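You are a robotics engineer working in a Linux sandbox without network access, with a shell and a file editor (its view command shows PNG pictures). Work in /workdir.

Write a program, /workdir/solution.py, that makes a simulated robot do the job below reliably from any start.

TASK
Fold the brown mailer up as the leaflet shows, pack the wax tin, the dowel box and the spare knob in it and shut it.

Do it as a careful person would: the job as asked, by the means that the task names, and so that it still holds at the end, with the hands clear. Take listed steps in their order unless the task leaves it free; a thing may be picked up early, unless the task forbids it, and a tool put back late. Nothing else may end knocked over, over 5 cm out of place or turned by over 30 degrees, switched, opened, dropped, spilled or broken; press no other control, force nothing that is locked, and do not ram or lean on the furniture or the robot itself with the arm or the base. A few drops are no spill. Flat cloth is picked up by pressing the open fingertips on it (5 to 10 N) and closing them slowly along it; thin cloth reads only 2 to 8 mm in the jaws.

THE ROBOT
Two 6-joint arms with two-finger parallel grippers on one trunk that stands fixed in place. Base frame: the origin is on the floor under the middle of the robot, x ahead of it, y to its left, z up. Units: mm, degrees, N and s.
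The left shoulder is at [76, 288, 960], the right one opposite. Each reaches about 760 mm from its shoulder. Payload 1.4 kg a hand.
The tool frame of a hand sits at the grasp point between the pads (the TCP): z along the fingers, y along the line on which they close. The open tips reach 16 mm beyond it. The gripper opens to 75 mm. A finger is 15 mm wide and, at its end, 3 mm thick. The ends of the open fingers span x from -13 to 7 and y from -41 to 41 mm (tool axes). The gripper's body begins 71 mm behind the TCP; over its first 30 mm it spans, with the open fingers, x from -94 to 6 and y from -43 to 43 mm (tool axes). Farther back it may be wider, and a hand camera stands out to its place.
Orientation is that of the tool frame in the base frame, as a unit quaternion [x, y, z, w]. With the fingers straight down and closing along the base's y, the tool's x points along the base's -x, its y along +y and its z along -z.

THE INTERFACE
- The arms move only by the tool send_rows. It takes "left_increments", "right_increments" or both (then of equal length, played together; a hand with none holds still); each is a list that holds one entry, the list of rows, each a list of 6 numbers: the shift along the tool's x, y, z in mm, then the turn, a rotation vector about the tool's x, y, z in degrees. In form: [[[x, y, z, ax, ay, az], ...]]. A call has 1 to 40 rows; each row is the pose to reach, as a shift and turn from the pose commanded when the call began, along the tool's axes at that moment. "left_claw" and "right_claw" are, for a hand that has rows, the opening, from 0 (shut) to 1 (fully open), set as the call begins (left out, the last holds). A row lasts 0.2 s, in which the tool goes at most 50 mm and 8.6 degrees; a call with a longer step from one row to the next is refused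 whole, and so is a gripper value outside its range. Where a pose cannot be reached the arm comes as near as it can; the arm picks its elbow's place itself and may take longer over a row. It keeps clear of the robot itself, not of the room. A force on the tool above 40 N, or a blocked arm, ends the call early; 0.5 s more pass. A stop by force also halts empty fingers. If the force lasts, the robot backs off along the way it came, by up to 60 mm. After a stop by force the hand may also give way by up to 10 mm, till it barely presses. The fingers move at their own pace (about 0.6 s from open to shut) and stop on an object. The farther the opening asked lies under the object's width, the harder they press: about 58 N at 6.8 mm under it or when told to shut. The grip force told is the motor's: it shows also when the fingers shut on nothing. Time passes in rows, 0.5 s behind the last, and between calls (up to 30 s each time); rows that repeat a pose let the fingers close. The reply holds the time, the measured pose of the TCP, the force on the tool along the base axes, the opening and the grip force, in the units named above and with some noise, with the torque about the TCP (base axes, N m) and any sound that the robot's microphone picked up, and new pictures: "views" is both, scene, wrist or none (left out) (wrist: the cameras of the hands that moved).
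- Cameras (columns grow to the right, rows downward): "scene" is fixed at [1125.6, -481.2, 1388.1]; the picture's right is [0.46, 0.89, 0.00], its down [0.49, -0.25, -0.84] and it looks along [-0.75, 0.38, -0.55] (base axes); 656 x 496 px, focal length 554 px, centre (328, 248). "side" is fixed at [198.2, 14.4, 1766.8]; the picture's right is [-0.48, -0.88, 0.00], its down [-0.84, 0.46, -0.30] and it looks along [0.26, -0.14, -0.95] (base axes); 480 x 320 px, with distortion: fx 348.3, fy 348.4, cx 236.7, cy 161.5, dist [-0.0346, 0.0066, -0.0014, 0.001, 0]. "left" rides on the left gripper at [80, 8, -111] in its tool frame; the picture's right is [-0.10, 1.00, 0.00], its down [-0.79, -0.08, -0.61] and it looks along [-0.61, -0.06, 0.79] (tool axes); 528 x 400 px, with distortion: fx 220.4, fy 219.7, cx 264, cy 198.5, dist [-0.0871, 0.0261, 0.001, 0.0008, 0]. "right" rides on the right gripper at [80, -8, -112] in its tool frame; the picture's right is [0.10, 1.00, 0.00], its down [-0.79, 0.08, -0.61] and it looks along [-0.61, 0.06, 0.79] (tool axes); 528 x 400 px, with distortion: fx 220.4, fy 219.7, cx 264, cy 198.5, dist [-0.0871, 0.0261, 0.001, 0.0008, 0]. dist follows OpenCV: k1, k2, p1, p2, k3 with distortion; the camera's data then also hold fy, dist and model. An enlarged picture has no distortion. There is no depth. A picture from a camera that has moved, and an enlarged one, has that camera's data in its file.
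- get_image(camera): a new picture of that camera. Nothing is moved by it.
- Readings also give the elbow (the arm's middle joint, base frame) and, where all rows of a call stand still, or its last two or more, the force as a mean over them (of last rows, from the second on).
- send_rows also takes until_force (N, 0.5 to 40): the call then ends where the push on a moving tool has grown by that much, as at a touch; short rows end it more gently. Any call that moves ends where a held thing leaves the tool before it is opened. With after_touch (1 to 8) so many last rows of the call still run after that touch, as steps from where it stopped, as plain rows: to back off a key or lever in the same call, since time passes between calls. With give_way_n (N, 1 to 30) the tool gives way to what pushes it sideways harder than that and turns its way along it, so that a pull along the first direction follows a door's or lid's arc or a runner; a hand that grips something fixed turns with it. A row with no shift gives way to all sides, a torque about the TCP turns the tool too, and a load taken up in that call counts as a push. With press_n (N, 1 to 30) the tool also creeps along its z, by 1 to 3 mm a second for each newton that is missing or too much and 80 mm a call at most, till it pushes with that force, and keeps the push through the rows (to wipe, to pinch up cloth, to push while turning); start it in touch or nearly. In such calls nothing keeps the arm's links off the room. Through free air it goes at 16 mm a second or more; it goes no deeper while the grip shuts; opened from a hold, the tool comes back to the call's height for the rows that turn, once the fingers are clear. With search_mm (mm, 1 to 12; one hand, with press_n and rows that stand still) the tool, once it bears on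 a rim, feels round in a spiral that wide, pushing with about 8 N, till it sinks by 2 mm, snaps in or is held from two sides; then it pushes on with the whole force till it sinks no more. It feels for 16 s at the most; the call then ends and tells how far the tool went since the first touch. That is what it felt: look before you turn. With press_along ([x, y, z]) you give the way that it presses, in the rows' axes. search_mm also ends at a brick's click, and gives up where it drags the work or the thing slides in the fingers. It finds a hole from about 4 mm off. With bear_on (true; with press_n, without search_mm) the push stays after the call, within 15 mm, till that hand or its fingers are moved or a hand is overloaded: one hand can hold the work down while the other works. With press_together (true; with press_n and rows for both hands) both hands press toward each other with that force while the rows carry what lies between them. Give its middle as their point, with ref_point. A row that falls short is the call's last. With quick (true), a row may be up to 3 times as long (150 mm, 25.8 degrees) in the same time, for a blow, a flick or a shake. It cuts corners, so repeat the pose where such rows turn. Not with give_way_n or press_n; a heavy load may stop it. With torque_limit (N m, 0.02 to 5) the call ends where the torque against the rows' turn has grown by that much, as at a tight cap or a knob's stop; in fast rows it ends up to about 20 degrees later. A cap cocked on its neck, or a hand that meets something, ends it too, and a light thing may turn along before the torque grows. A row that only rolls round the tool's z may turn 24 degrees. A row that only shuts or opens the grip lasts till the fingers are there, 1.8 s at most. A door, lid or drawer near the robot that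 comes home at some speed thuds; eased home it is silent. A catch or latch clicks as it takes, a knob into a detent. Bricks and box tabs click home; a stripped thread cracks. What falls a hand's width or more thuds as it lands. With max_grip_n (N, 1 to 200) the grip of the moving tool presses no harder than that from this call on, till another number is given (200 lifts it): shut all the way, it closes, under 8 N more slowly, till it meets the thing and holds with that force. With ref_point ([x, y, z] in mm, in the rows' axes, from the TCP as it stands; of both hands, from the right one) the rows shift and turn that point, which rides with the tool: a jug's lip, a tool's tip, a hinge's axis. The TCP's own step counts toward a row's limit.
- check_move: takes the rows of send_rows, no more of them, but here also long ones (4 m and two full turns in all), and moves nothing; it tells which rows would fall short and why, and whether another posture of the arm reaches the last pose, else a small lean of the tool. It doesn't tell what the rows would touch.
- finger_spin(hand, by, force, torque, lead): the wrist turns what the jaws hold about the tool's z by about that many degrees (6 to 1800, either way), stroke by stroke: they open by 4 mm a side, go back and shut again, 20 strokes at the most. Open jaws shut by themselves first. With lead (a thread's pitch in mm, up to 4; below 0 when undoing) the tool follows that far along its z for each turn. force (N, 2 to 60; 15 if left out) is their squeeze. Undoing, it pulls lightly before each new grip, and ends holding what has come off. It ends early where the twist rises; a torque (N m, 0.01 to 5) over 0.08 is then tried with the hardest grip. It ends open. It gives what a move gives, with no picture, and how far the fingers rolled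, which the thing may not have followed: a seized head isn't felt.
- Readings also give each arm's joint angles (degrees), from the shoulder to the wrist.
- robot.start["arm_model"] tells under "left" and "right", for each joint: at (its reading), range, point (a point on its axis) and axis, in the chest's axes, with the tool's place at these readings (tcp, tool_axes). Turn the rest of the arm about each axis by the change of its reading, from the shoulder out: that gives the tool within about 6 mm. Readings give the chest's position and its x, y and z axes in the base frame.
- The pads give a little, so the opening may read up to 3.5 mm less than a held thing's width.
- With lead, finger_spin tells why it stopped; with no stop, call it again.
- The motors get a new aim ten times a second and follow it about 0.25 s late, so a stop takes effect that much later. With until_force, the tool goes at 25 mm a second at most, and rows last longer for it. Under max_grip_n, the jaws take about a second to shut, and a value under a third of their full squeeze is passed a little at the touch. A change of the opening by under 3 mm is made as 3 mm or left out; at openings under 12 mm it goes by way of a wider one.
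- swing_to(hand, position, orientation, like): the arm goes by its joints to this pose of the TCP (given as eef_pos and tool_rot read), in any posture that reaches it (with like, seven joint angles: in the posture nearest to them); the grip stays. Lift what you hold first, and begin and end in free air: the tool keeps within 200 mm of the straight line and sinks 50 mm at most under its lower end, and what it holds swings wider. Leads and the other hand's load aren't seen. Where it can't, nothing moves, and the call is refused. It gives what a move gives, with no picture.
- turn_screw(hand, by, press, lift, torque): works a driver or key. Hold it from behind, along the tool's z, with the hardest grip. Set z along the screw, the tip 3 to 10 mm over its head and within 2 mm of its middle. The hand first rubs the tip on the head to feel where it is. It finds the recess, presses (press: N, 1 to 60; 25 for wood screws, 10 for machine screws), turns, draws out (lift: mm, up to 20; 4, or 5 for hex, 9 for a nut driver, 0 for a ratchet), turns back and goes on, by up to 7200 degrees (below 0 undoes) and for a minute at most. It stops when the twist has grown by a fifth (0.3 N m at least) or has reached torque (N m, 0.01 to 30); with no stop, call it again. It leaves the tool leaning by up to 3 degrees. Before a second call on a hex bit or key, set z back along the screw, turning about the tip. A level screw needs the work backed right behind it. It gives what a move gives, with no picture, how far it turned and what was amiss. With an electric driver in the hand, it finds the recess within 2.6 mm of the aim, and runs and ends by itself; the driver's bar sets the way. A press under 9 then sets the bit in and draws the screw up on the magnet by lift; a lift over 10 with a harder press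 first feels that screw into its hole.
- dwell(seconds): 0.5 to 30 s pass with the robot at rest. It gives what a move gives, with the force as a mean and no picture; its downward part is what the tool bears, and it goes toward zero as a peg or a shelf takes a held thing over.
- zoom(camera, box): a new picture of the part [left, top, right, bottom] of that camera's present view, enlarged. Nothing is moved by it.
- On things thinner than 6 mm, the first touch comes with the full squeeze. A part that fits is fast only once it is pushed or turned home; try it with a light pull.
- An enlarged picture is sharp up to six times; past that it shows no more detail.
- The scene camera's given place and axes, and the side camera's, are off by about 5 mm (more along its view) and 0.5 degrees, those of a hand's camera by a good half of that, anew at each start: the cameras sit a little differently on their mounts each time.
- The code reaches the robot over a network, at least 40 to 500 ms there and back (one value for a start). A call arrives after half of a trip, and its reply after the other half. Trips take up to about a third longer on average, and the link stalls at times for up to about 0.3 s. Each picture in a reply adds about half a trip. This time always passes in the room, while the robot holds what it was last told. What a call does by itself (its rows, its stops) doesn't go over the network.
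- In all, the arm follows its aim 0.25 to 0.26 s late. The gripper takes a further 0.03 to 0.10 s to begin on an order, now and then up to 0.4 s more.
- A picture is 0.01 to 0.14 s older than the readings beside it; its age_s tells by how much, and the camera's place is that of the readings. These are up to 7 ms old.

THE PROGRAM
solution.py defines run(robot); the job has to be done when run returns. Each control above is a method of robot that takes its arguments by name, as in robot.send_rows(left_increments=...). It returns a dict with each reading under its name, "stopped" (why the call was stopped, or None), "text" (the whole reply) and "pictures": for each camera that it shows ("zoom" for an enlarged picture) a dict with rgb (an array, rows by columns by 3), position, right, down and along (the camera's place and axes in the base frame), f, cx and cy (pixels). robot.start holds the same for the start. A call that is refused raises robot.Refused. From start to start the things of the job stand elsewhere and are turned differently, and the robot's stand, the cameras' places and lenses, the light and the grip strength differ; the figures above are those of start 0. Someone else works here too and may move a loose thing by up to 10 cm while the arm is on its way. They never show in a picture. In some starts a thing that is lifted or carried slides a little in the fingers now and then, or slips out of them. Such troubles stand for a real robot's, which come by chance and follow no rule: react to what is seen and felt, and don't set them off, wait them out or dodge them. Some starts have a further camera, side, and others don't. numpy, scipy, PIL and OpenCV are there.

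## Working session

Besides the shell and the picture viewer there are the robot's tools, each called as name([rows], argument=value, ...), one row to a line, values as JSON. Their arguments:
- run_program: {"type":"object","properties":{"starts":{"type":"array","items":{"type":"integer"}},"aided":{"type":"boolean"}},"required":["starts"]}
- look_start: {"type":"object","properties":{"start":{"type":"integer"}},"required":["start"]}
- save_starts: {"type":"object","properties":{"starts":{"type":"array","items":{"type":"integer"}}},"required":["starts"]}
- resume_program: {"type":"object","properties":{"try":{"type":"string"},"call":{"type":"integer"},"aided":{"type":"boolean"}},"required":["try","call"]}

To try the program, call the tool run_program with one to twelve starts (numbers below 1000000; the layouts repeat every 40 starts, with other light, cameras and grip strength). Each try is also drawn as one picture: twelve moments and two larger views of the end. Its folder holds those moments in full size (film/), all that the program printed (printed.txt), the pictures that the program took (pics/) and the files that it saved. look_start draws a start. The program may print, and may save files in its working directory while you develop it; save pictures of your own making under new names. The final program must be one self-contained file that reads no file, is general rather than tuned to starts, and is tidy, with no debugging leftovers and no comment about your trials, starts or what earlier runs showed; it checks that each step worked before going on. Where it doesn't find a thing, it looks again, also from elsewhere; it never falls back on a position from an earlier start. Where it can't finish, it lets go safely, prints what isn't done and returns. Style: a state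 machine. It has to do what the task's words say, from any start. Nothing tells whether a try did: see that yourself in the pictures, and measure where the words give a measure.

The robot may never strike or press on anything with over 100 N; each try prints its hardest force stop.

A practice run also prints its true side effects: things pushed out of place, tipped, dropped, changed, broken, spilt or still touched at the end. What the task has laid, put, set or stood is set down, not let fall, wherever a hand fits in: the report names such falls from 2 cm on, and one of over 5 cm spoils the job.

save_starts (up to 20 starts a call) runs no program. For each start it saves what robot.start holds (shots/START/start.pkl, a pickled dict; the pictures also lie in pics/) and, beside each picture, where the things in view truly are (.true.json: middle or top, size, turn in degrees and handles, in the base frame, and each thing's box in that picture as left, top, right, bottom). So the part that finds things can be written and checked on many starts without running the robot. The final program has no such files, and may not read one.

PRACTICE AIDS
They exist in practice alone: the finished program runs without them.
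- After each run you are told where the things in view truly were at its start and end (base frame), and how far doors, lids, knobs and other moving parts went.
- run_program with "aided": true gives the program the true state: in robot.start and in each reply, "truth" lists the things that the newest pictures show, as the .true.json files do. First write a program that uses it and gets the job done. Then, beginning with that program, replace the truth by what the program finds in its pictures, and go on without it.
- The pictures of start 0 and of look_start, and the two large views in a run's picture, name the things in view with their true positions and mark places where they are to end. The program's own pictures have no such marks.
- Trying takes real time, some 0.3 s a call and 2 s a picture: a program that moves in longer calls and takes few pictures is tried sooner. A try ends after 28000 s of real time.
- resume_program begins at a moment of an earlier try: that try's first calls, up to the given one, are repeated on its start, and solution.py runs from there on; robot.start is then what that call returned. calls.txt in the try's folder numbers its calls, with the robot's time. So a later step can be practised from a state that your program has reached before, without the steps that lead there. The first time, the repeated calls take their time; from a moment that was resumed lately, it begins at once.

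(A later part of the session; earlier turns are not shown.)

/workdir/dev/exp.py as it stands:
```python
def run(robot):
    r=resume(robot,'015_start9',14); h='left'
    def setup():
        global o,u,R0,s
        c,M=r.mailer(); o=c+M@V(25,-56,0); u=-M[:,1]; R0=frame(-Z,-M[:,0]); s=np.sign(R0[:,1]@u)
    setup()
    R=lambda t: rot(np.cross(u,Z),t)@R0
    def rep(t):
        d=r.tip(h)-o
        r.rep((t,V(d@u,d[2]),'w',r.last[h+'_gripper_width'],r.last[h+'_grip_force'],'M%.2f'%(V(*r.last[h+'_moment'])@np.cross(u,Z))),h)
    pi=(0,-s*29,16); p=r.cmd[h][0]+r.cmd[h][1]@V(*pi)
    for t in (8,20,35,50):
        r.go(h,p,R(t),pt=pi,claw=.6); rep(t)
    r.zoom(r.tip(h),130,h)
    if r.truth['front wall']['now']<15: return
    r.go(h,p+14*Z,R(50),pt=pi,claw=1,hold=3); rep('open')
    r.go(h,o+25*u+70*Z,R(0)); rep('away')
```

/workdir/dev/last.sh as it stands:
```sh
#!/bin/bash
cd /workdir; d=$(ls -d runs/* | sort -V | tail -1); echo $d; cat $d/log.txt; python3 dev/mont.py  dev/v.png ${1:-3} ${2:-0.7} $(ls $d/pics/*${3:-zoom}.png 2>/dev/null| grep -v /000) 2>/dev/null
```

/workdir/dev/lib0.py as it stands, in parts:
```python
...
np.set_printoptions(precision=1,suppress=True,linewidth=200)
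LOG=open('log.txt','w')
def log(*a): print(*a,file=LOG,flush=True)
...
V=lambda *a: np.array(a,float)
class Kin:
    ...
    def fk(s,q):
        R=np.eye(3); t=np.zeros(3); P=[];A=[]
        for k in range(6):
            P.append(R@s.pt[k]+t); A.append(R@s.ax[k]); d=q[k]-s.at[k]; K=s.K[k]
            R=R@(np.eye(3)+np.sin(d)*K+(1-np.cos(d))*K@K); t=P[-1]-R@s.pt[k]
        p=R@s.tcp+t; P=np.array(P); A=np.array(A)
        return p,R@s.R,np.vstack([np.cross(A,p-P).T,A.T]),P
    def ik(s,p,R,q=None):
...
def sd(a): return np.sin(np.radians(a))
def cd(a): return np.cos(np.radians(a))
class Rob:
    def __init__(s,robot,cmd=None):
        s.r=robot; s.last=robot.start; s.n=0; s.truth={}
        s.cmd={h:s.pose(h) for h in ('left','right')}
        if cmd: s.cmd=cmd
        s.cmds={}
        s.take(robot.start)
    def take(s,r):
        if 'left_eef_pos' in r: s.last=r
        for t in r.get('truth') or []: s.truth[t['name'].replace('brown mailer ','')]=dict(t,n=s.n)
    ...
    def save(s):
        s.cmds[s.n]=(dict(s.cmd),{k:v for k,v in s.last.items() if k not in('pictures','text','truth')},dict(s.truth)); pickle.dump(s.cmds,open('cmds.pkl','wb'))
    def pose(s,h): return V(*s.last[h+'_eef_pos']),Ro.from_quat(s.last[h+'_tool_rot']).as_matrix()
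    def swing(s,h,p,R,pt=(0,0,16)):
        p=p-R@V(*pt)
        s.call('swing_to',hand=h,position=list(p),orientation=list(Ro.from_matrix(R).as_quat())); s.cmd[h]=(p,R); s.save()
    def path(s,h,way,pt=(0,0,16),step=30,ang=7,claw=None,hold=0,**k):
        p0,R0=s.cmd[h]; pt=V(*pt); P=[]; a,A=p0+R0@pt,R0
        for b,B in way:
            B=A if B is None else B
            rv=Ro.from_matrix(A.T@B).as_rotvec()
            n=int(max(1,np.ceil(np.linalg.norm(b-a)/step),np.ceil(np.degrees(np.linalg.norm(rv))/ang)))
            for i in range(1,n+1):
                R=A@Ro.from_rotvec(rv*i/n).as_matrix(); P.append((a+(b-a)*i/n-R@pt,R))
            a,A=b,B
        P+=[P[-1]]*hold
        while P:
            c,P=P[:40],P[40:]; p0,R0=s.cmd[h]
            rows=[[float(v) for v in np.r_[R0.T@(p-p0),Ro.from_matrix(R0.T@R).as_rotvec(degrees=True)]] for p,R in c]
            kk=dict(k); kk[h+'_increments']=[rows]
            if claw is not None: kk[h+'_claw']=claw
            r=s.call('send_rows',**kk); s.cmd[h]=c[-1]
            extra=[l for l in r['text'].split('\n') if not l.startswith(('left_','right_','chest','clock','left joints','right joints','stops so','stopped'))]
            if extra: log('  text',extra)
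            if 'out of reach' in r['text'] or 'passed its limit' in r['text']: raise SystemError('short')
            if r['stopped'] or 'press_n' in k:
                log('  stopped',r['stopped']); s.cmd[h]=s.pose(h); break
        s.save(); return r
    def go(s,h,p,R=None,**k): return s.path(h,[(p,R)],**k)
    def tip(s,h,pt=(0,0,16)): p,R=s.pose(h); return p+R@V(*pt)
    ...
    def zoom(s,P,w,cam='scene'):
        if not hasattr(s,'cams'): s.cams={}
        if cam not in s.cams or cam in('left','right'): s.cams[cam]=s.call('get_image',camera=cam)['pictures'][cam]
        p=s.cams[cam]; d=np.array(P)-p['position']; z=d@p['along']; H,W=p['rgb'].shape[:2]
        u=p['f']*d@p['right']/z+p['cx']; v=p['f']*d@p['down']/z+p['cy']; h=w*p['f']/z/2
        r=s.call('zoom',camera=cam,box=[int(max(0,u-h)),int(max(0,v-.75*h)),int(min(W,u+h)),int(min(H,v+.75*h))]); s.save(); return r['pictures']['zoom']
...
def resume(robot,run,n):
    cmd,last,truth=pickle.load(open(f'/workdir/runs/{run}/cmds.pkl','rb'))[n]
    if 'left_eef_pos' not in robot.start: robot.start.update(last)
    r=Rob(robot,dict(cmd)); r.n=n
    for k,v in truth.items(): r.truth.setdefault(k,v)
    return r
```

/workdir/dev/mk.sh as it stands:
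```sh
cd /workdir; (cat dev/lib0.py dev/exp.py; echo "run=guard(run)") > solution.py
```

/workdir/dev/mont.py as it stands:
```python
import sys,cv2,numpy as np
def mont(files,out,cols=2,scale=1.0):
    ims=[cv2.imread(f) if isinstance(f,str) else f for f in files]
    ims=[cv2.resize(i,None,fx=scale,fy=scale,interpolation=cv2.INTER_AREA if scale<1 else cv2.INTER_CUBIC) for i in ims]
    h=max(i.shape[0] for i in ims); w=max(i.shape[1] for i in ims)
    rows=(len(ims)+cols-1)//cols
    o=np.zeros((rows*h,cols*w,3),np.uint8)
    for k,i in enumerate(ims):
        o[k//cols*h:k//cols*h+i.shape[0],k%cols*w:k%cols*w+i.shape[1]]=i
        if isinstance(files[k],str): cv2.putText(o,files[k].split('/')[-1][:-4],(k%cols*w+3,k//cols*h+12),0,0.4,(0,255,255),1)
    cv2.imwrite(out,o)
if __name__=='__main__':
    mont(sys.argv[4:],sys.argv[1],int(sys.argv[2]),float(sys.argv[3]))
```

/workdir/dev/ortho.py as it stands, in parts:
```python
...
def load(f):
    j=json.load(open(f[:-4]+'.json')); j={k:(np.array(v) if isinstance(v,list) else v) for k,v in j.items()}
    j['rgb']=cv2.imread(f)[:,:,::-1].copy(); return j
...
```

resume_program(try="015_start9", call=14, aided=true)

```text
start 9: the program ran to its end; ended at 16 s after 6 calls; force stops 0; side effects: care box is still touched; picture: runs/016_start9/film.png
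truly, at the start (base frame, mm): brown mailer middle [321.0, 111.0, 741.0], turned -61.0 degrees; wax tin middle [451.0, 451.0, 750.0], turned 166.0 degrees; brown mailer inside top [325.0, 113.0, 742.0], turned -61.0 degrees; dowel box middle [268.0, -310.0, 750.0], turned -151.0 degrees; spare knob middle [451.0, -114.0, 751.0], turned 59.0 degrees; brown mailer left back ear middle [336.0, 254.0, 741.0], turned to 0.0 degrees (shut 90.0, open 0.0); brown mailer back wall middle [394.0, 151.0, 741.0], turned to -0.0 degrees (shut 90.0, open 0.0); brown mailer left outer wall middle [263.0, 219.0, 741.0], turned to -0.0 degrees (shut 90.0, open 0.0); brown mailer left wall top middle [249.0, 245.0, 741.0], turned to 0.0 degrees (shut 90.0, open 0.0); brown mailer left lid wing middle [416.0, 285.0, 741.0], turned to 0.0 degrees (shut 90.0, open 0.0); brown mailer right front ear middle [306.0, -31.0, 741.0], turned to -0.0 degrees (shut 90.0, open 0.0); brown mailer left inner wall middle [235.0, 270.0, 741.0], turned to 0.0 degrees (shut 90.0, open 0.0); brown mailer lid middle [466.0, 190.0, 741.0], turned to -0.0 degrees (shut 90.0, open 0.0); brown mailer right inner wall middle [408.0, -48.0, 741.0], turned to 0.0 degrees (shut 90.0, open 0.0); brown mailer left front ear middle [193.0, 176.0, 741.0], turned to -0.0 degrees (shut 90.0, open 0.0); brown mailer right wall top middle [394.0, -23.0, 741.0], turned to 0.0 degrees (shut 90.0, open 0.0)
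truly, at the end (base frame, mm): brown mailer middle [319.0, 110.0, 741.0], turned -62.0 degrees; wax tin middle [451.0, 451.0, 750.0], turned 166.0 degrees; brown mailer inside top [323.0, 112.0, 742.0], turned -62.0 degrees; dowel box middle [268.0, -310.0, 750.0], turned -151.0 degrees; spare knob middle [451.0, -114.0, 751.0], turned 59.0 degrees; brown mailer front wall middle [247.0, 71.0, 741.0], turned to 0.0 degrees (shut 90.0, open 0.0); brown mailer right front ear middle [304.0, -32.0, 741.0], turned to 0.0 degrees (shut 90.0, open 0.0); brown mailer right outer wall middle [378.0, 2.0, 741.0], turned to 0.0 degrees (shut 90.0, open 0.0); brown mailer back wall middle [392.0, 150.0, 741.0], turned to -0.0 degrees (shut 90.0, open 0.0); brown mailer right wall top middle [392.0, -23.0, 741.0], turned to -0.0 degrees (shut 90.0, open 0.0); brown mailer left front ear middle [192.0, 175.0, 741.0], turned to 0.0 degrees (shut 90.0, open 0.0); brown mailer left outer wall middle [261.0, 219.0, 741.0], turned to 0.0 degrees (shut 90.0, open 0.0); brown mailer right back ear middle [447.0, 46.0, 741.0], turned to 0.0 degrees (shut 90.0, open 0.0); brown mailer right inner wall middle [406.0, -49.0, 741.0], turned to -0.0 degrees (shut 90.0, open 0.0); brown mailer left wall top middle [247.0, 244.0, 741.0], turned to 0.0 degrees (shut 90.0, open 0.0); brown mailer left back ear middle [335.0, 253.0, 741.0], turned to 0.0 degrees (shut 90.0, open 0.0)
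truly, parts that move: brown mailer left back ear turns from 90 (shut) to 0 (open) degrees: 0 at the start, 0 to 0 on the way, 0 at the end; brown mailer back wall turns from 90 (shut) to 0 (open) degrees: -0 at the start, -0 to -0 on the way, -0 at the end; brown mailer left outer wall turns from 90 (shut) to 0 (open) degrees: -0 at the start, -0 to -0 on the way, 0 at the end; brown mailer left wall top turns from 90 (shut) to 0 (open) degrees: 0 at the start, 0 to 0 on the way, 0 at the end; brown mailer left lid wing turns from 90 (shut) to 0 (open) degrees: 0 at the start, 0 to 0 on the way, 0 at the end; brown mailer right front ear turns from 90 (shut) to 0 (open) degrees: -0 at the start, -0 to -0 on the way, 0 at the end; brown mailer left inner wall turns from 90 (shut) to 0 (open) degrees: 0 at the start, 0 to 0 on the way, 0 at the end; brown mailer lid turns from 90 (shut) to 0 (open) degrees: -0 at the start, -0 to -0 on the way, -0 at the end
```

```bash
/workdir/dev/last.sh 3 0.7
```

```text
runs/016_start9
15 8 [30.4  6.6] w 57.8 6.3 M-0.56 e [-1.  -0.9  6.6] F [-1.9 -2.8 17.2] 322,112,741,-61 fw=9
16 20 [27.5 10.8] w 44.8 0.0 M-0.27 e [ 0.2 -0.1  4.9] F [ 1.7 -0.1 12.5] 321,111,741,-61 
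17 35 [23.9 16.9] w 44.8 0.0 M-0.14 e [-0.2  0.8  4.3] F [1.3 0.9 6.1] 321,111,741,-61 
18 50 [20.2 22.4] w 44.8 0.1 M-0.00 e [-1.6  0.5  4.2] F [-1.4  1.2  0.8] 319,110,741,-62 
```

```bash
cd /workdir; python3 - <<'E'
s=open('dev/exp.py').read()
a=s.index("    for t in (8"); b=s.index("    r.zoom(")
s=s[:a]+'''    r.go(h,p-5*Z,R(0),pt=pi,claw=.6); rep('press')
    r.go(h,p-5*Z,R(0),pt=pi,claw=.5,max_grip_n=18,hold=1); rep('grip')
    r.go(h,p-9*Z,R(45),pt=pi); rep(45)
'''+s[b:]
open('dev/exp.py','w').write(s)
E
sh dev/mk.sh
```

```text
(no output)
```

resume_program(try="015_start9", call=14, aided=true)

```text
start 9: the program ran to its end; ended at 20 s after 5 calls; force stops 0; side effects: care box is still touched; picture: runs/017_start9/film.png
truly, at the start (base frame, mm): brown mailer middle [321.0, 111.0, 741.0], turned -61.0 degrees; wax tin middle [451.0, 451.0, 750.0], turned 166.0 degrees; brown mailer inside top [325.0, 113.0, 742.0], turned -61.0 degrees; dowel box middle [268.0, -310.0, 750.0], turned -151.0 degrees; spare knob middle [451.0, -114.0, 751.0], turned 59.0 degrees; brown mailer left back ear middle [336.0, 254.0, 741.0], turned to 0.0 degrees (shut 90.0, open 0.0); brown mailer back wall middle [394.0, 151.0, 741.0], turned to -0.0 degrees (shut 90.0, open 0.0); brown mailer left outer wall middle [263.0, 219.0, 741.0], turned to -0.0 degrees (shut 90.0, open 0.0); brown mailer left wall top middle [249.0, 245.0, 741.0], turned to 0.0 degrees (shut 90.0, open 0.0); brown mailer left lid wing middle [416.0, 285.0, 741.0], turned to 0.0 degrees (shut 90.0, open 0.0); brown mailer right front ear middle [306.0, -31.0, 741.0], turned to -0.0 degrees (shut 90.0, open 0.0); brown mailer left inner wall middle [235.0, 270.0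, 741.0], turned to 0.0 degrees (shut 90.0, open 0.0); brown mailer lid middle [466.0, 190.0, 741.0], turned to -0.0 degrees (shut 90.0, open 0.0); brown mailer right inner wall middle [408.0, -48.0, 741.0], turned to 0.0 degrees (shut 90.0, open 0.0); brown mailer left front ear middle [193.0, 176.0, 741.0], turned to -0.0 degrees (shut 90.0, open 0.0); brown mailer right wall top middle [394.0, -23.0, 741.0], turned to 0.0 degrees (shut 90.0, open 0.0)
truly, at the end (base frame, mm): brown mailer middle [315.0, 110.0, 741.0], turned -61.0 degrees; wax tin middle [451.0, 451.0, 750.0], turned 166.0 degrees; brown mailer inside top [318.0, 112.0, 742.0], turned -61.0 degrees; dowel box middle [268.0, -310.0, 750.0], turned -151.0 degrees; spare knob middle [451.0, -114.0, 751.0], turned 59.0 degrees; brown mailer front wall middle [242.0, 70.0, 744.0], turned to 6.4 degrees (shut 90.0, open 0.0); brown mailer right front ear middle [300.0, -33.0, 744.0], turned to 0.0 degrees (shut 90.0, open 0.0); brown mailer right outer wall middle [373.0, 2.0, 741.0], turned to 0.0 degrees (shut 90.0, open 0.0); brown mailer back wall middle [388.0, 149.0, 741.0], turned to -0.0 degrees (shut 90.0, open 0.0); brown mailer left front ear middle [187.0, 174.0, 744.0], turned to 0.0 degrees (shut 90.0, open 0.0); brown mailer right wall top middle [387.0, -24.0, 741.0], turned to -0.0 degrees (shut 90.0, open 0.0); brown mailer left outer wall middle [256.0, 218.0, 741.0], turned to 0.0 degrees (shut 90.0, open 0.0); brown mailer right back ear middle [442.0, 45.0, 741.0], turned to 0.0 degrees (shut 90.0, open 0.0); brown mailer right inner wall middle [401.0, -49.0, 741.0], turned to -0.0 degrees (shut 90.0, open 0.0); brown mailer left wall top middle [242.0, 243.0, 741.0], turned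 to 0.0 degrees (shut 90.0, open 0.0); brown mailer left back ear middle [330.0, 252.0, 741.0], turned to 0.0 degrees (shut 90.0, open 0.0)
truly, parts that move: brown mailer left back ear turns from 90 (shut) to 0 (open) degrees: 0 at the start, 0 to 0 on the way, 0 at the end; brown mailer back wall turns from 90 (shut) to 0 (open) degrees: -0 at the start, -0 to -0 on the way, -0 at the end; brown mailer left outer wall turns from 90 (shut) to 0 (open) degrees: -0 at the start, -0 to -0 on the way, 0 at the end; brown mailer left wall top turns from 90 (shut) to 0 (open) degrees: 0 at the start, 0 to 0 on the way, 0 at the end; brown mailer left lid wing turns from 90 (shut) to 0 (open) degrees: 0 at the start, 0 to 0 on the way, 0 at the end; brown mailer right front ear turns from 90 (shut) to 0 (open) degrees: -0 at the start, -0 to -0 on the way, 0 at the end; brown mailer left inner wall turns from 90 (shut) to 0 (open) degrees: 0 at the start, 0 to 0 on the way, 0 at the end; brown mailer lid turns from 90 (shut) to 0 (open) degrees: -0 at the start, -0 to -0 on the way, -0 at the end
```

```bash
/workdir/dev/last.sh 3 0.7
```

```text
runs/017_start9
15 press [31.2  1. ] w 58.1 7.3 M-0.71 e [-2.2 -0.  10.1] F [-3.8 -5.7 25.4] 322,112,741,-61 
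16 grip [31.3  1. ] w 57.8 14.9 M-0.75 e [-2.4  0.5 10.1] F [-3.4 -5.4 25.7] 322,112,741,-61 
17 45 [25.6 18. ] w 38.4 0.1 M-0.11 e [-5.2  0.3 10.3] F [4.9 0.1 7.4] 315,110,741,-61 fw=6
```

```bash
cd /workdir
cat > dev/t2.py <<'E'
exec(open('dev/lib0.py').read().replace("open('log.txt','w')","None"))
import glob
np.set_printoptions(precision=2)
rows=[]
for f in sorted(glob.glob('runs/*/cmds.pkl')):
    n=int(f[5:8]); st=int(f.split('start')[1].split('/')[0])
    if n<13: continue
    S=pickle.load(open(f'shots/{st}/start.pkl','rb'))
    for k,(cmd,l,t) in pickle.load(open(f,'rb')).items():
        for h in ('left','right'):
            K=Kin(S['arm_model'][h],V(0,0,960)); q=np.radians(np.array(l[h+'_joint angles'])[K.i])
            p,R,J,_=K.fk(q); qc,m=K.ik(*cmd[h],q); 
            e=p-l[h+'_eef_pos']
            w=np.r_[np.array(l[h+'_force'])/1000,l[h+'_moment']]
            rows.append(np.r_[st,q-qc,J.T@w,e])
A=np.array(rows)
for st in (3,9):
  B=A[A[:,0]==st]; print(st,'fk err',B[:,13:].mean(0),B[:,13:].std(0))
  for j in range(6):
    d,t=B[:,1+j],B[:,7+j]; c=d@t/(t@t); print(j+1,'kp %.1f'%(1/c),'res deg %.2f'%np.degrees((d-c*t).std()),'tau max %.2f'%np.abs(t).max())
print(S['arm_model']['left']['point'])
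E
python3 dev/t2.py
```

```text
3 fk err [-0.14  0.02 -0.04] [0.24 0.22 0.23]
1 kp 502.2 res deg 0.08 tau max 1.37
2 kp 334.1 res deg 0.15 tau max 6.96
3 kp 827.6 res deg 0.17 tau max 4.07
4 kp 27.1 res deg 0.72 tau max 1.32
5 kp 23.5 res deg 0.32 tau max 0.47
6 kp 19.8 res deg 0.25 tau max 0.24
9 fk err [-0.19  0.02 -0.1 ] [0.18 0.17 0.2 ]
1 kp 501.7 res deg 0.06 tau max 2.18
2 kp 436.8 res deg 0.13 tau max 8.26
3 kp 299.2 res deg 0.17 tau max 4.56
4 kp 19.5 res deg 0.70 tau max 0.87
5 kp 20.6 res deg 0.34 tau max 0.80
6 kp 14.8 res deg 0.18 tau max 0.20
[[60.0, 300.0, -40.9], [79.1, 294.2, 0.0], [79.1, 294.2, 0.0], [141.8, 275.4, 255.8], [382.3, 203.1, 232.7], [420.4, 191.7, 158.8], [382.6, 202.8, 123.4]]
```

```bash
cd /workdir; python3 - <<'E'
s=open('dev/lib0.py').read()
s=s.replace("""        p0,R0=s.cmd[h]; pt=V(*pt); P=[]; a,A=p0+R0@pt,R0
        for b,B in way:""","""        p0,R0=s.des.get(h,s.cmd[h]); pt=V(*pt); P=[]; a,A=p0+R0@pt,R0
        for b,B in way:""")
s=s.replace("""        P+=[P[-1]]*hold
""","""        s.des[h]=P[-1]
        if F is not None:
            K=s.kin[h]; q=np.radians(np.array(s.last[h+'_joint angles'])[K.i]); Q=[]
            for p,R in P:
                q,m=K.ik(p,R,q); J=K.fk(q)[2]
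                Q.append(K.fk(q-J.T@np.r_[F,np.cross(R@pt,F)]/1000/KP)[:2])
            P=Q
        P+=[P[-1]]*hold
""").replace("hold=0,**k","hold=0,F=None,**k").replace("step=30,ang=7","step=30,ang=6")
s=s.replace("        s.cmds={}\n","        s.cmds={}; s.des={}\n        if 'arm_model' in robot.start: s.kin={h:Kin(robot.start['arm_model'][h],V(0,0,960)) for h in ('left','right')}\n")
s=s.replace("s.cmd[h]=(p,R); s.save()","s.cmd[h]=s.des[h]=(p,R); s.save()")
s=s.replace("class Rob:","KP=V(450,400,400,20,20,20)\nclass Rob:")
s=s.replace("    r=Rob(robot,dict(cmd))","    robot.start['arm_model']=pickle.load(open('/workdir/shots/%d/start.pkl'%(int(run.split('start')[1])%40),'rb'))['arm_model']\n    r=Rob(robot,dict(cmd))")
open('dev/lib0.py','w').write(s)
s=open('dev/exp.py').read()
a=s.index("    r.go(h,p-5*Z,R(0),pt=pi,claw=.6)")
s=s[:a]+'''    p=r.tip(h,pi)
    r.go(h,p,R(0),pt=pi,claw=.6,F=25*Z); rep('press')
    r.go(h,p,R(0),pt=pi,claw=.5,max_grip_n=18,hold=1,F=25*Z); rep('grip')
    r.go(h,p,R(55),pt=pi,F=25*Z); rep(55); log(r.last['left_joint angles'])
    if r.truth['front wall']['now']<30: return
    r.go(h,p+8*Z,R(55),pt=pi,claw=1,hold=3); rep('open')
    r.go(h,o+25*u+70*Z,R(0)); rep('away'); setup()
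    a=r.truth['front wall']['now']
    A=lambda rad,a: o+rad*(u*cd(a)+Z*sd(a))+2*Z
    r.go(h,A(28,a)+40*Z,R(-25),claw=.6);r.go(h,A(28,a)+3*Z); rep('straddle')
    r.go(h,A(28,50),claw=0,max_grip_n=200,hold=4); rep('pinch'); r.zoom(r.tip(h),130,h)
    for am in (70,90,105,120,135,150):
        r.path(h,[(A(28,a),R(a-90)) for a in range(max(65,am-50),am+1,5)],claw=0); rep(('fold',am))
        for a in range(am-10,max(60,am-51),-10): r.go(h,A(28,a),R(a-90)); rep(('  back',a))
        if am>90:
            r.go(h,A(28,a),claw=.4,hold=3); rep('free'); r.go(h,A(28,a),claw=0,hold=3)
'''
open('dev/exp.py','w').write(s)
E
sh dev/mk.sh
```

```text
(no output)
```

resume_program(try="015_start9", call=14, aided=true)

```text
start 9: the program ran to its end; ended at 20 s after 3 calls; force stops 0; side effects: care box is still touched; picture: runs/018_start9/film.png
truly, at the start (base frame, mm): brown mailer middle [321.0, 111.0, 741.0], turned -61.0 degrees; wax tin middle [451.0, 451.0, 750.0], turned 166.0 degrees; brown mailer inside top [325.0, 113.0, 742.0], turned -61.0 degrees; dowel box middle [268.0, -310.0, 750.0], turned -151.0 degrees; spare knob middle [451.0, -114.0, 751.0], turned 59.0 degrees; brown mailer left back ear middle [336.0, 254.0, 741.0], turned to 0.0 degrees (shut 90.0, open 0.0); brown mailer back wall middle [394.0, 151.0, 741.0], turned to -0.0 degrees (shut 90.0, open 0.0); brown mailer left outer wall middle [263.0, 219.0, 741.0], turned to -0.0 degrees (shut 90.0, open 0.0); brown mailer left wall top middle [249.0, 245.0, 741.0], turned to 0.0 degrees (shut 90.0, open 0.0); brown mailer left lid wing middle [416.0, 285.0, 741.0], turned to 0.0 degrees (shut 90.0, open 0.0); brown mailer right front ear middle [306.0, -31.0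, 741.0], turned to -0.0 degrees (shut 90.0, open 0.0); brown mailer left inner wall middle [235.0, 270.0, 741.0], turned to 0.0 degrees (shut 90.0, open 0.0); brown mailer lid middle [466.0, 190.0, 741.0], turned to -0.0 degrees (shut 90.0, open 0.0); brown mailer right inner wall middle [408.0, -48.0, 741.0], turned to 0.0 degrees (shut 90.0, open 0.0); brown mailer left front ear middle [193.0, 176.0, 741.0], turned to -0.0 degrees (shut 90.0, open 0.0); brown mailer right wall top middle [394.0, -23.0, 741.0], turned to 0.0 degrees (shut 90.0, open 0.0)
truly, at the end (base frame, mm): brown mailer middle [322.0, 112.0, 741.0], turned -61.0 degrees; wax tin middle [451.0, 451.0, 750.0], turned 166.0 degrees; brown mailer inside top [326.0, 114.0, 742.0], turned -61.0 degrees; dowel box middle [268.0, -310.0, 750.0], turned -151.0 degrees; spare knob middle [451.0, -114.0, 751.0], turned 59.0 degrees; brown mailer front wall middle [250.0, 72.0, 745.0], turned to 8.4 degrees (shut 90.0, open 0.0); brown mailer right front ear middle [308.0, -31.0, 745.0], turned to 0.0 degrees (shut 90.0, open 0.0); brown mailer right outer wall middle [381.0, 4.0, 741.0], turned to 0.0 degrees (shut 90.0, open 0.0); brown mailer back wall middle [395.0, 151.0, 741.0], turned to -0.0 degrees (shut 90.0, open 0.0); brown mailer left front ear middle [195.0, 176.0, 745.0], turned to 0.0 degrees (shut 90.0, open 0.0); brown mailer right wall top middle [395.0, -22.0, 741.0], turned to -0.0 degrees (shut 90.0, open 0.0); brown mailer left outer wall middle [263.0, 220.0, 741.0], turned to 0.0 degrees (shut 90.0, open 0.0); brown mailer right back ear middle [450.0, 47.0, 741.0], turned to 0.0 degrees (shut 90.0, open 0.0); brown mailer right inner wall middle [409.0, -47.0, 741.0], turned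 to -0.0 degrees (shut 90.0, open 0.0); brown mailer left wall top middle [249.0, 245.0, 741.0], turned to 0.0 degrees (shut 90.0, open 0.0); brown mailer left back ear middle [337.0, 254.0, 741.0], turned to 0.0 degrees (shut 90.0, open 0.0)
truly, parts that move: brown mailer left back ear turns from 90 (shut) to 0 (open) degrees: 0 at the start, 0 to 0 on the way, 0 at the end; brown mailer back wall turns from 90 (shut) to 0 (open) degrees: -0 at the start, -0 to -0 on the way, -0 at the end; brown mailer left outer wall turns from 90 (shut) to 0 (open) degrees: -0 at the start, -0 to -0 on the way, 0 at the end; brown mailer left wall top turns from 90 (shut) to 0 (open) degrees: 0 at the start, 0 to 0 on the way, 0 at the end; brown mailer left lid wing turns from 90 (shut) to 0 (open) degrees: 0 at the start, 0 to 0 on the way, 0 at the end; brown mailer right front ear turns from 90 (shut) to 0 (open) degrees: -0 at the start, -0 to -0 on the way, 0 at the end; brown mailer left inner wall turns from 90 (shut) to 0 (open) degrees: 0 at the start, 0 to 0 on the way, 0 at the end; brown mailer lid turns from 90 (shut) to 0 (open) degrees: -0 at the start, -0 to -0 on the way, -0 at the end
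```

```bash
/workdir/dev/last.sh 3 0.7
```

```text
runs/018_start9
15 press [32.2  2.1] w 58.1 7.5 M-0.62 e [2.7 6.5 8.8] F [-0.3 -2.7 21.3] 322,112,741,-61 
16 grip [32.1  2.1] w 57.8 14.8 M-0.61 e [2.7 6.7 8.8] F [-0.4 -2.4 19.7] 322,112,741,-61 
17 55 [15.  16.3] w 39.1 0.0 M-0.03 e [-25.3   2.5  30.5] F [-1.4  1.1 13.4] 322,112,741,-61 fw=8
[30.5, 64.1, 0.0, 75.8, 74.9, 46.7, -45.7]
```

```bash
cd /workdir; python3 - <<'E'
s=open('dev/exp.py').read()
s=s.replace("'015_start9',14","'018_start9',17")
a=s.index("    pi=(0,-s*29,16)")
b=s.index("    r.go(h,p,R(0),pt=pi,claw=.6,F")
s=s[:a]+'''    pi=(0,-s*34,16)
    r.des[h]=r.cmd[h]
    r.go(h,r.tip(h)+25*Z,r.pose(h)[1]); r.go(h,o-3*u+25*Z,R(0),pt=pi,claw=68/75)
    r.go(h,o-3*u+3*Z,R(1),pt=pi,step=8,F=5*Z); rep('down')
    r.go(h,o-3*u+2*Z,R(2),pt=pi,F=20*Z); rep('press')
    r.go(h,o-3*u+2*Z,R(2),pt=pi,F=20*Z,claw=.5,max_grip_n=10,hold=3); rep('clamp')
    pi=(0,-s*r.last[h+'_gripper_width']/2,16); p=r.tip(h,pi); r.des[h]=r.pose(h)
    r.go(h,p,R(25),pt=pi,F=22*Z,claw=.5,max_grip_n=14); rep(25)
'''+s[s.index("    r.go(h,p,R(55)"):]
open('dev/exp.py','w').write(s)
E
sh dev/mk.sh; cat runs/018_start9/calls.txt | tail -4
```

```text
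14 10.6 s send_rows
15 11.4 s send_rows
16 17.2 s send_rows
17 19.8 s send_rows
```

resume_program(try="018_start9", call=17, aided=true)

```text
start 9: the program ran to its end; ended at 35 s after 7 calls; force stops 0; side effects: care box is still touched; picture: runs/019_start9/film.png
truly, at the start (base frame, mm): brown mailer middle [321.0, 111.0, 741.0], turned -61.0 degrees; wax tin middle [451.0, 451.0, 750.0], turned 166.0 degrees; brown mailer inside top [325.0, 113.0, 742.0], turned -61.0 degrees; dowel box middle [268.0, -310.0, 750.0], turned -151.0 degrees; spare knob middle [451.0, -114.0, 751.0], turned 59.0 degrees; brown mailer left back ear middle [336.0, 254.0, 741.0], turned to 0.0 degrees (shut 90.0, open 0.0); brown mailer back wall middle [394.0, 151.0, 741.0], turned to -0.0 degrees (shut 90.0, open 0.0); brown mailer left outer wall middle [263.0, 219.0, 741.0], turned to -0.0 degrees (shut 90.0, open 0.0); brown mailer left wall top middle [249.0, 245.0, 741.0], turned to 0.0 degrees (shut 90.0, open 0.0); brown mailer left lid wing middle [416.0, 285.0, 741.0], turned to 0.0 degrees (shut 90.0, open 0.0); brown mailer right front ear middle [306.0, -31.0, 741.0], turned to -0.0 degrees (shut 90.0, open 0.0); brown mailer left inner wall middle [235.0, 270.0, 741.0], turned to 0.0 degrees (shut 90.0, open 0.0); brown mailer lid middle [466.0, 190.0, 741.0], turned to -0.0 degrees (shut 90.0, open 0.0); brown mailer right inner wall middle [408.0, -48.0, 741.0], turned to 0.0 degrees (shut 90.0, open 0.0); brown mailer left front ear middle [193.0, 176.0, 741.0], turned to -0.0 degrees (shut 90.0, open 0.0); brown mailer right wall top middle [394.0, -23.0, 741.0], turned to 0.0 degrees (shut 90.0, open 0.0)
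truly, at the end (base frame, mm): brown mailer middle [324.0, 111.0, 741.0], turned -61.0 degrees; wax tin middle [451.0, 451.0, 750.0], turned 166.0 degrees; brown mailer inside top [327.0, 113.0, 742.0], turned -61.0 degrees; dowel box middle [268.0, -310.0, 750.0], turned -151.0 degrees; spare knob middle [451.0, -114.0, 751.0], turned 59.0 degrees; brown mailer front wall middle [252.0, 71.0, 746.0], turned to 10.2 degrees (shut 90.0, open 0.0); brown mailer right front ear middle [310.0, -32.0, 746.0], turned to 0.0 degrees (shut 90.0, open 0.0); brown mailer right outer wall middle [383.0, 3.0, 741.0], turned to 0.2 degrees (shut 90.0, open 0.0); brown mailer left front ear middle [196.0, 175.0, 746.0], turned to 0.0 degrees (shut 90.0, open 0.0); brown mailer back wall middle [397.0, 151.0, 741.0], turned to -0.0 degrees (shut 90.0, open 0.0); brown mailer right wall top middle [397.0, -23.0, 741.0], turned to -0.0 degrees (shut 90.0, open 0.0); brown mailer left outer wall middle [264.0, 218.0, 741.0], turned to 0.2 degrees (shut 90.0, open 0.0); brown mailer right back ear middle [452.0, 47.0, 741.0], turned to 0.0 degrees (shut 90.0, open 0.0); brown mailer right inner wall middle [411.0, -48.0, 741.0], turned to -0.0 degrees (shut 90.0, open 0.0); brown mailer left wall top middle [250.0, 244.0, 741.0], turned to 0.0 degrees (shut 90.0, open 0.0); brown mailer left back ear middle [338.0, 253.0, 741.0], turned to 0.0 degrees (shut 90.0, open 0.0)
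truly, parts that move: brown mailer left back ear turns from 90 (shut) to 0 (open) degrees: 0 at the start, 0 to 0 on the way, 0 at the end; brown mailer back wall turns from 90 (shut) to 0 (open) degrees: -0 at the start, -0 to -0 on the way, -0 at the end; brown mailer left outer wall turns from 90 (shut) to 0 (open) degrees: -0 at the start, -0 to 0.2 on the way, 0.2 at the end; brown mailer left wall top turns from 90 (shut) to 0 (open) degrees: 0 at the start, 0 to 0 on the way, 0 at the end; brown mailer left lid wing turns from 90 (shut) to 0 (open) degrees: 0 at the start, 0 to 0 on the way, 0 at the end; brown mailer right front ear turns from 90 (shut) to 0 (open) degrees: -0 at the start, -0 to -0 on the way, 0 at the end; brown mailer left inner wall turns from 90 (shut) to 0 (open) degrees: 0 at the start, 0 to 0 on the way, 0 at the end; brown mailer lid turns from 90 (shut) to 0 (open) degrees: -0 at the start, -0 to -0 on the way, -0 at the end
```

```bash
/workdir/dev/last.sh 3 0.7
```

```text
runs/019_start9
20 down [32.8  4.1] w 68.4 0.1 M-0.14 e [ 0.  -0.6  2.4] F [-0.8  0.1  3.8] 325,111,741,-61 fw=8
21 press [32.9  3.3] w 68.4 0.1 M-0.55 e [1.4 4.  7.4] F [-1.3 -1.4 16.7] 325,111,741,-61 fw=8
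22 clamp [30.5  3.3] w 57.8 8.6 M-0.51 e [3.4 5.2 7.4] F [-0.1 -0.5 15.7] 324,111,741,-61 fw=9
23 25 [23.9 10.5] w 37.6 0.1 M-0.18 e [-9.7  4.1  9.5] F [ 1.4 -0.1 11.5] 324,111,741,-61 fw=10
24 55 [14.1 15.7] w 36.9 0.0 M0.03 e [-25.1   2.8  30.1] F [-2.3  2.1 11.5] 324,111,741,-61 fw=10
[30.4, 64.5, 0.0, 75.3, 75.1, 46.7, -46.0]
```

```bash
cd /workdir; sed -i 's/KP=V(450,400,400,20,20,20)/KP=V(450,400,400,11,11,11)/' dev/lib0.py; python3 - <<'E'
s=open('dev/exp.py').read()
s=s.replace("'018_start9',17","'019_start9',22")
a=s.index("    pi=(0,-s*34,16)")
b=s.index("    pi=(0,-s*r.last")
c=s.index("    r.go(h,p,R(25)"); d=s.index("    if r.truth")
s=s[:a]+s[b:c]+'''    for t in (3,7,11,15,19,23,30,40,55):
        r.go(h,p,R(t),pt=pi,F=22*Z); rep(t)
        if t<25: r.zoom(r.tip(h),90,h)
        if r.last[h+'_gripper_width']<40: break
'''+s[d:]
open('dev/exp.py','w').write(s)
E
sh dev/mk.sh
```

```text
(no output)
```

resume_program(try="019_start9", call=22, aided=true)

```text
start 9: the program ran to its end; ended at 40 s after 18 calls; force stops 0; side effects: care box is still touched; care box front is still touched; picture: runs/020_start9/film.png
truly, at the start (base frame, mm): brown mailer middle [321.0, 111.0, 741.0], turned -61.0 degrees; wax tin middle [451.0, 451.0, 750.0], turned 166.0 degrees; brown mailer inside top [325.0, 113.0, 742.0], turned -61.0 degrees; dowel box middle [268.0, -310.0, 750.0], turned -151.0 degrees; spare knob middle [451.0, -114.0, 751.0], turned 59.0 degrees; brown mailer left back ear middle [336.0, 254.0, 741.0], turned to 0.0 degrees (shut 90.0, open 0.0); brown mailer back wall middle [394.0, 151.0, 741.0], turned to -0.0 degrees (shut 90.0, open 0.0); brown mailer left outer wall middle [263.0, 219.0, 741.0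], turned to -0.0 degrees (shut 90.0, open 0.0); brown mailer left wall top middle [249.0, 245.0, 741.0], turned to 0.0 degrees (shut 90.0, open 0.0); brown mailer left lid wing middle [416.0, 285.0, 741.0], turned to 0.0 degrees (shut 90.0, open 0.0); brown mailer right front ear middle [306.0, -31.0, 741.0], turned to -0.0 degrees (shut 90.0, open 0.0); brown mailer left inner wall middle [235.0, 270.0, 741.0], turned to 0.0 degrees (shut 90.0, open 0.0); brown mailer lid middle [466.0, 190.0, 741.0], turned to -0.0 degrees (shut 90.0, open 0.0); brown mailer right inner wall middle [408.0, -48.0, 741.0], turned to 0.0 degrees (shut 90.0, open 0.0); brown mailer left front ear middle [193.0, 176.0, 741.0], turned to -0.0 degrees (shut 90.0, open 0.0); brown mailer right wall top middle [394.0, -23.0, 741.0], turned to 0.0 degrees (shut 90.0, open 0.0)
truly, at the end (base frame, mm): brown mailer middle [325.0, 111.0, 741.0], turned -61.0 degrees; wax tin middle [451.0, 451.0, 750.0], turned 166.0 degrees; brown mailer inside top [329.0, 113.0, 742.0], turned -61.0 degrees; dowel box middle [268.0, -310.0, 750.0], turned -151.0 degrees; spare knob middle [451.0, -114.0, 751.0], turned 59.0 degrees; brown mailer front wall middle [253.0, 71.0, 744.0], turned to 6.5 degrees (shut 90.0, open 0.0); brown mailer right front ear middle [312.0, -31.0, 744.0], turned to 0.0 degrees (shut 90.0, open 0.0); brown mailer right outer wall middle [385.0, 4.0, 741.0], turned to 0.1 degrees (shut 90.0, open 0.0); brown mailer left front ear middle [197.0, 175.0, 744.0], turned to 0.0 degrees (shut 90.0, open 0.0); brown mailer right wall top middle [399.0, -22.0, 741.0], turned to -0.0 degrees (shut 90.0, open 0.0); brown mailer back wall middle [398.0, 152.0, 741.0], turned to -0.0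 degrees (shut 90.0, open 0.0); brown mailer left outer wall middle [266.0, 219.0, 741.0], turned to 0.1 degrees (shut 90.0, open 0.0); brown mailer right inner wall middle [413.0, -47.0, 741.0], turned to -0.0 degrees (shut 90.0, open 0.0); brown mailer right back ear middle [454.0, 48.0, 741.0], turned to 0.0 degrees (shut 90.0, open 0.0); brown mailer left wall top middle [251.0, 244.0, 741.0], turned to 0.0 degrees (shut 90.0, open 0.0); brown mailer left back ear middle [339.0, 254.0, 741.0], turned to 0.0 degrees (shut 90.0, open 0.0)
truly, parts that move: brown mailer left back ear turns from 90 (shut) to 0 (open) degrees: 0 at the start, 0 to 0 on the way, 0 at the end; brown mailer back wall turns from 90 (shut) to 0 (open) degrees: -0 at the start, -0 to -0 on the way, -0 at the end; brown mailer left outer wall turns from 90 (shut) to 0 (open) degrees: -0 at the start, -0 to 0.1 on the way, 0.1 at the end; brown mailer left wall top turns from 90 (shut) to 0 (open) degrees: 0 at the start, 0 to 0 on the way, 0 at the end; brown mailer left lid wing turns from 90 (shut) to 0 (open) degrees: 0 at the start, 0 to 0 on the way, 0 at the end; brown mailer right front ear turns from 90 (shut) to 0 (open) degrees: -0 at the start, -0 to -0 on the way, 0 at the end; brown mailer left inner wall turns from 90 (shut) to 0 (open) degrees: 0 at the start, 0 to 0 on the way, 0 at the end; brown mailer lid turns from 90 (shut) to 0 (open) degrees: -0 at the start, -0 to -0 on the way, -0 at the end
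```

```bash
/workdir/dev/last.sh 3 0.7
```

```text
runs/020_start9
23 3 [31.7  3.4] w 57.8 8.0 M-0.62 e [-1.3 14.9  8.7] F [-1.   0.  18.8] 324,111,741,-61 fw=10
26 7 [30.8  5.5] w 57.8 7.5 M-0.68 e [-5.2 13.8  9.2] F [-0.1 -0.7 21.9] 324,111,741,-61 fw=14
29 11 [30.1  7.3] w 57.4 6.3 M-0.63 e [-9.8 12.7 10. ] F [-2.7  1.5 19.3] 324,111,741,-61 fw=18
32 15 [30.   8.9] w 54.7 7.7 M-0.58 e [-14.9  11.3  11.2] F [-1.5  0.7 21. ] 324,111,741,-61 fw=23
35 19 [28.4 10.5] w 54.3 6.9 M-0.57 e [-19.3  11.1  13. ] F [-3.1  0.4 20.8] 324,111,741,-61 fw=27
38 23 [23.8  9.2] w 38.8 0.1 M-0.24 e [-18.7   7.3  12.7] F [ 0.9 -0.9 17.2] 325,111,741,-61 fw=6
```

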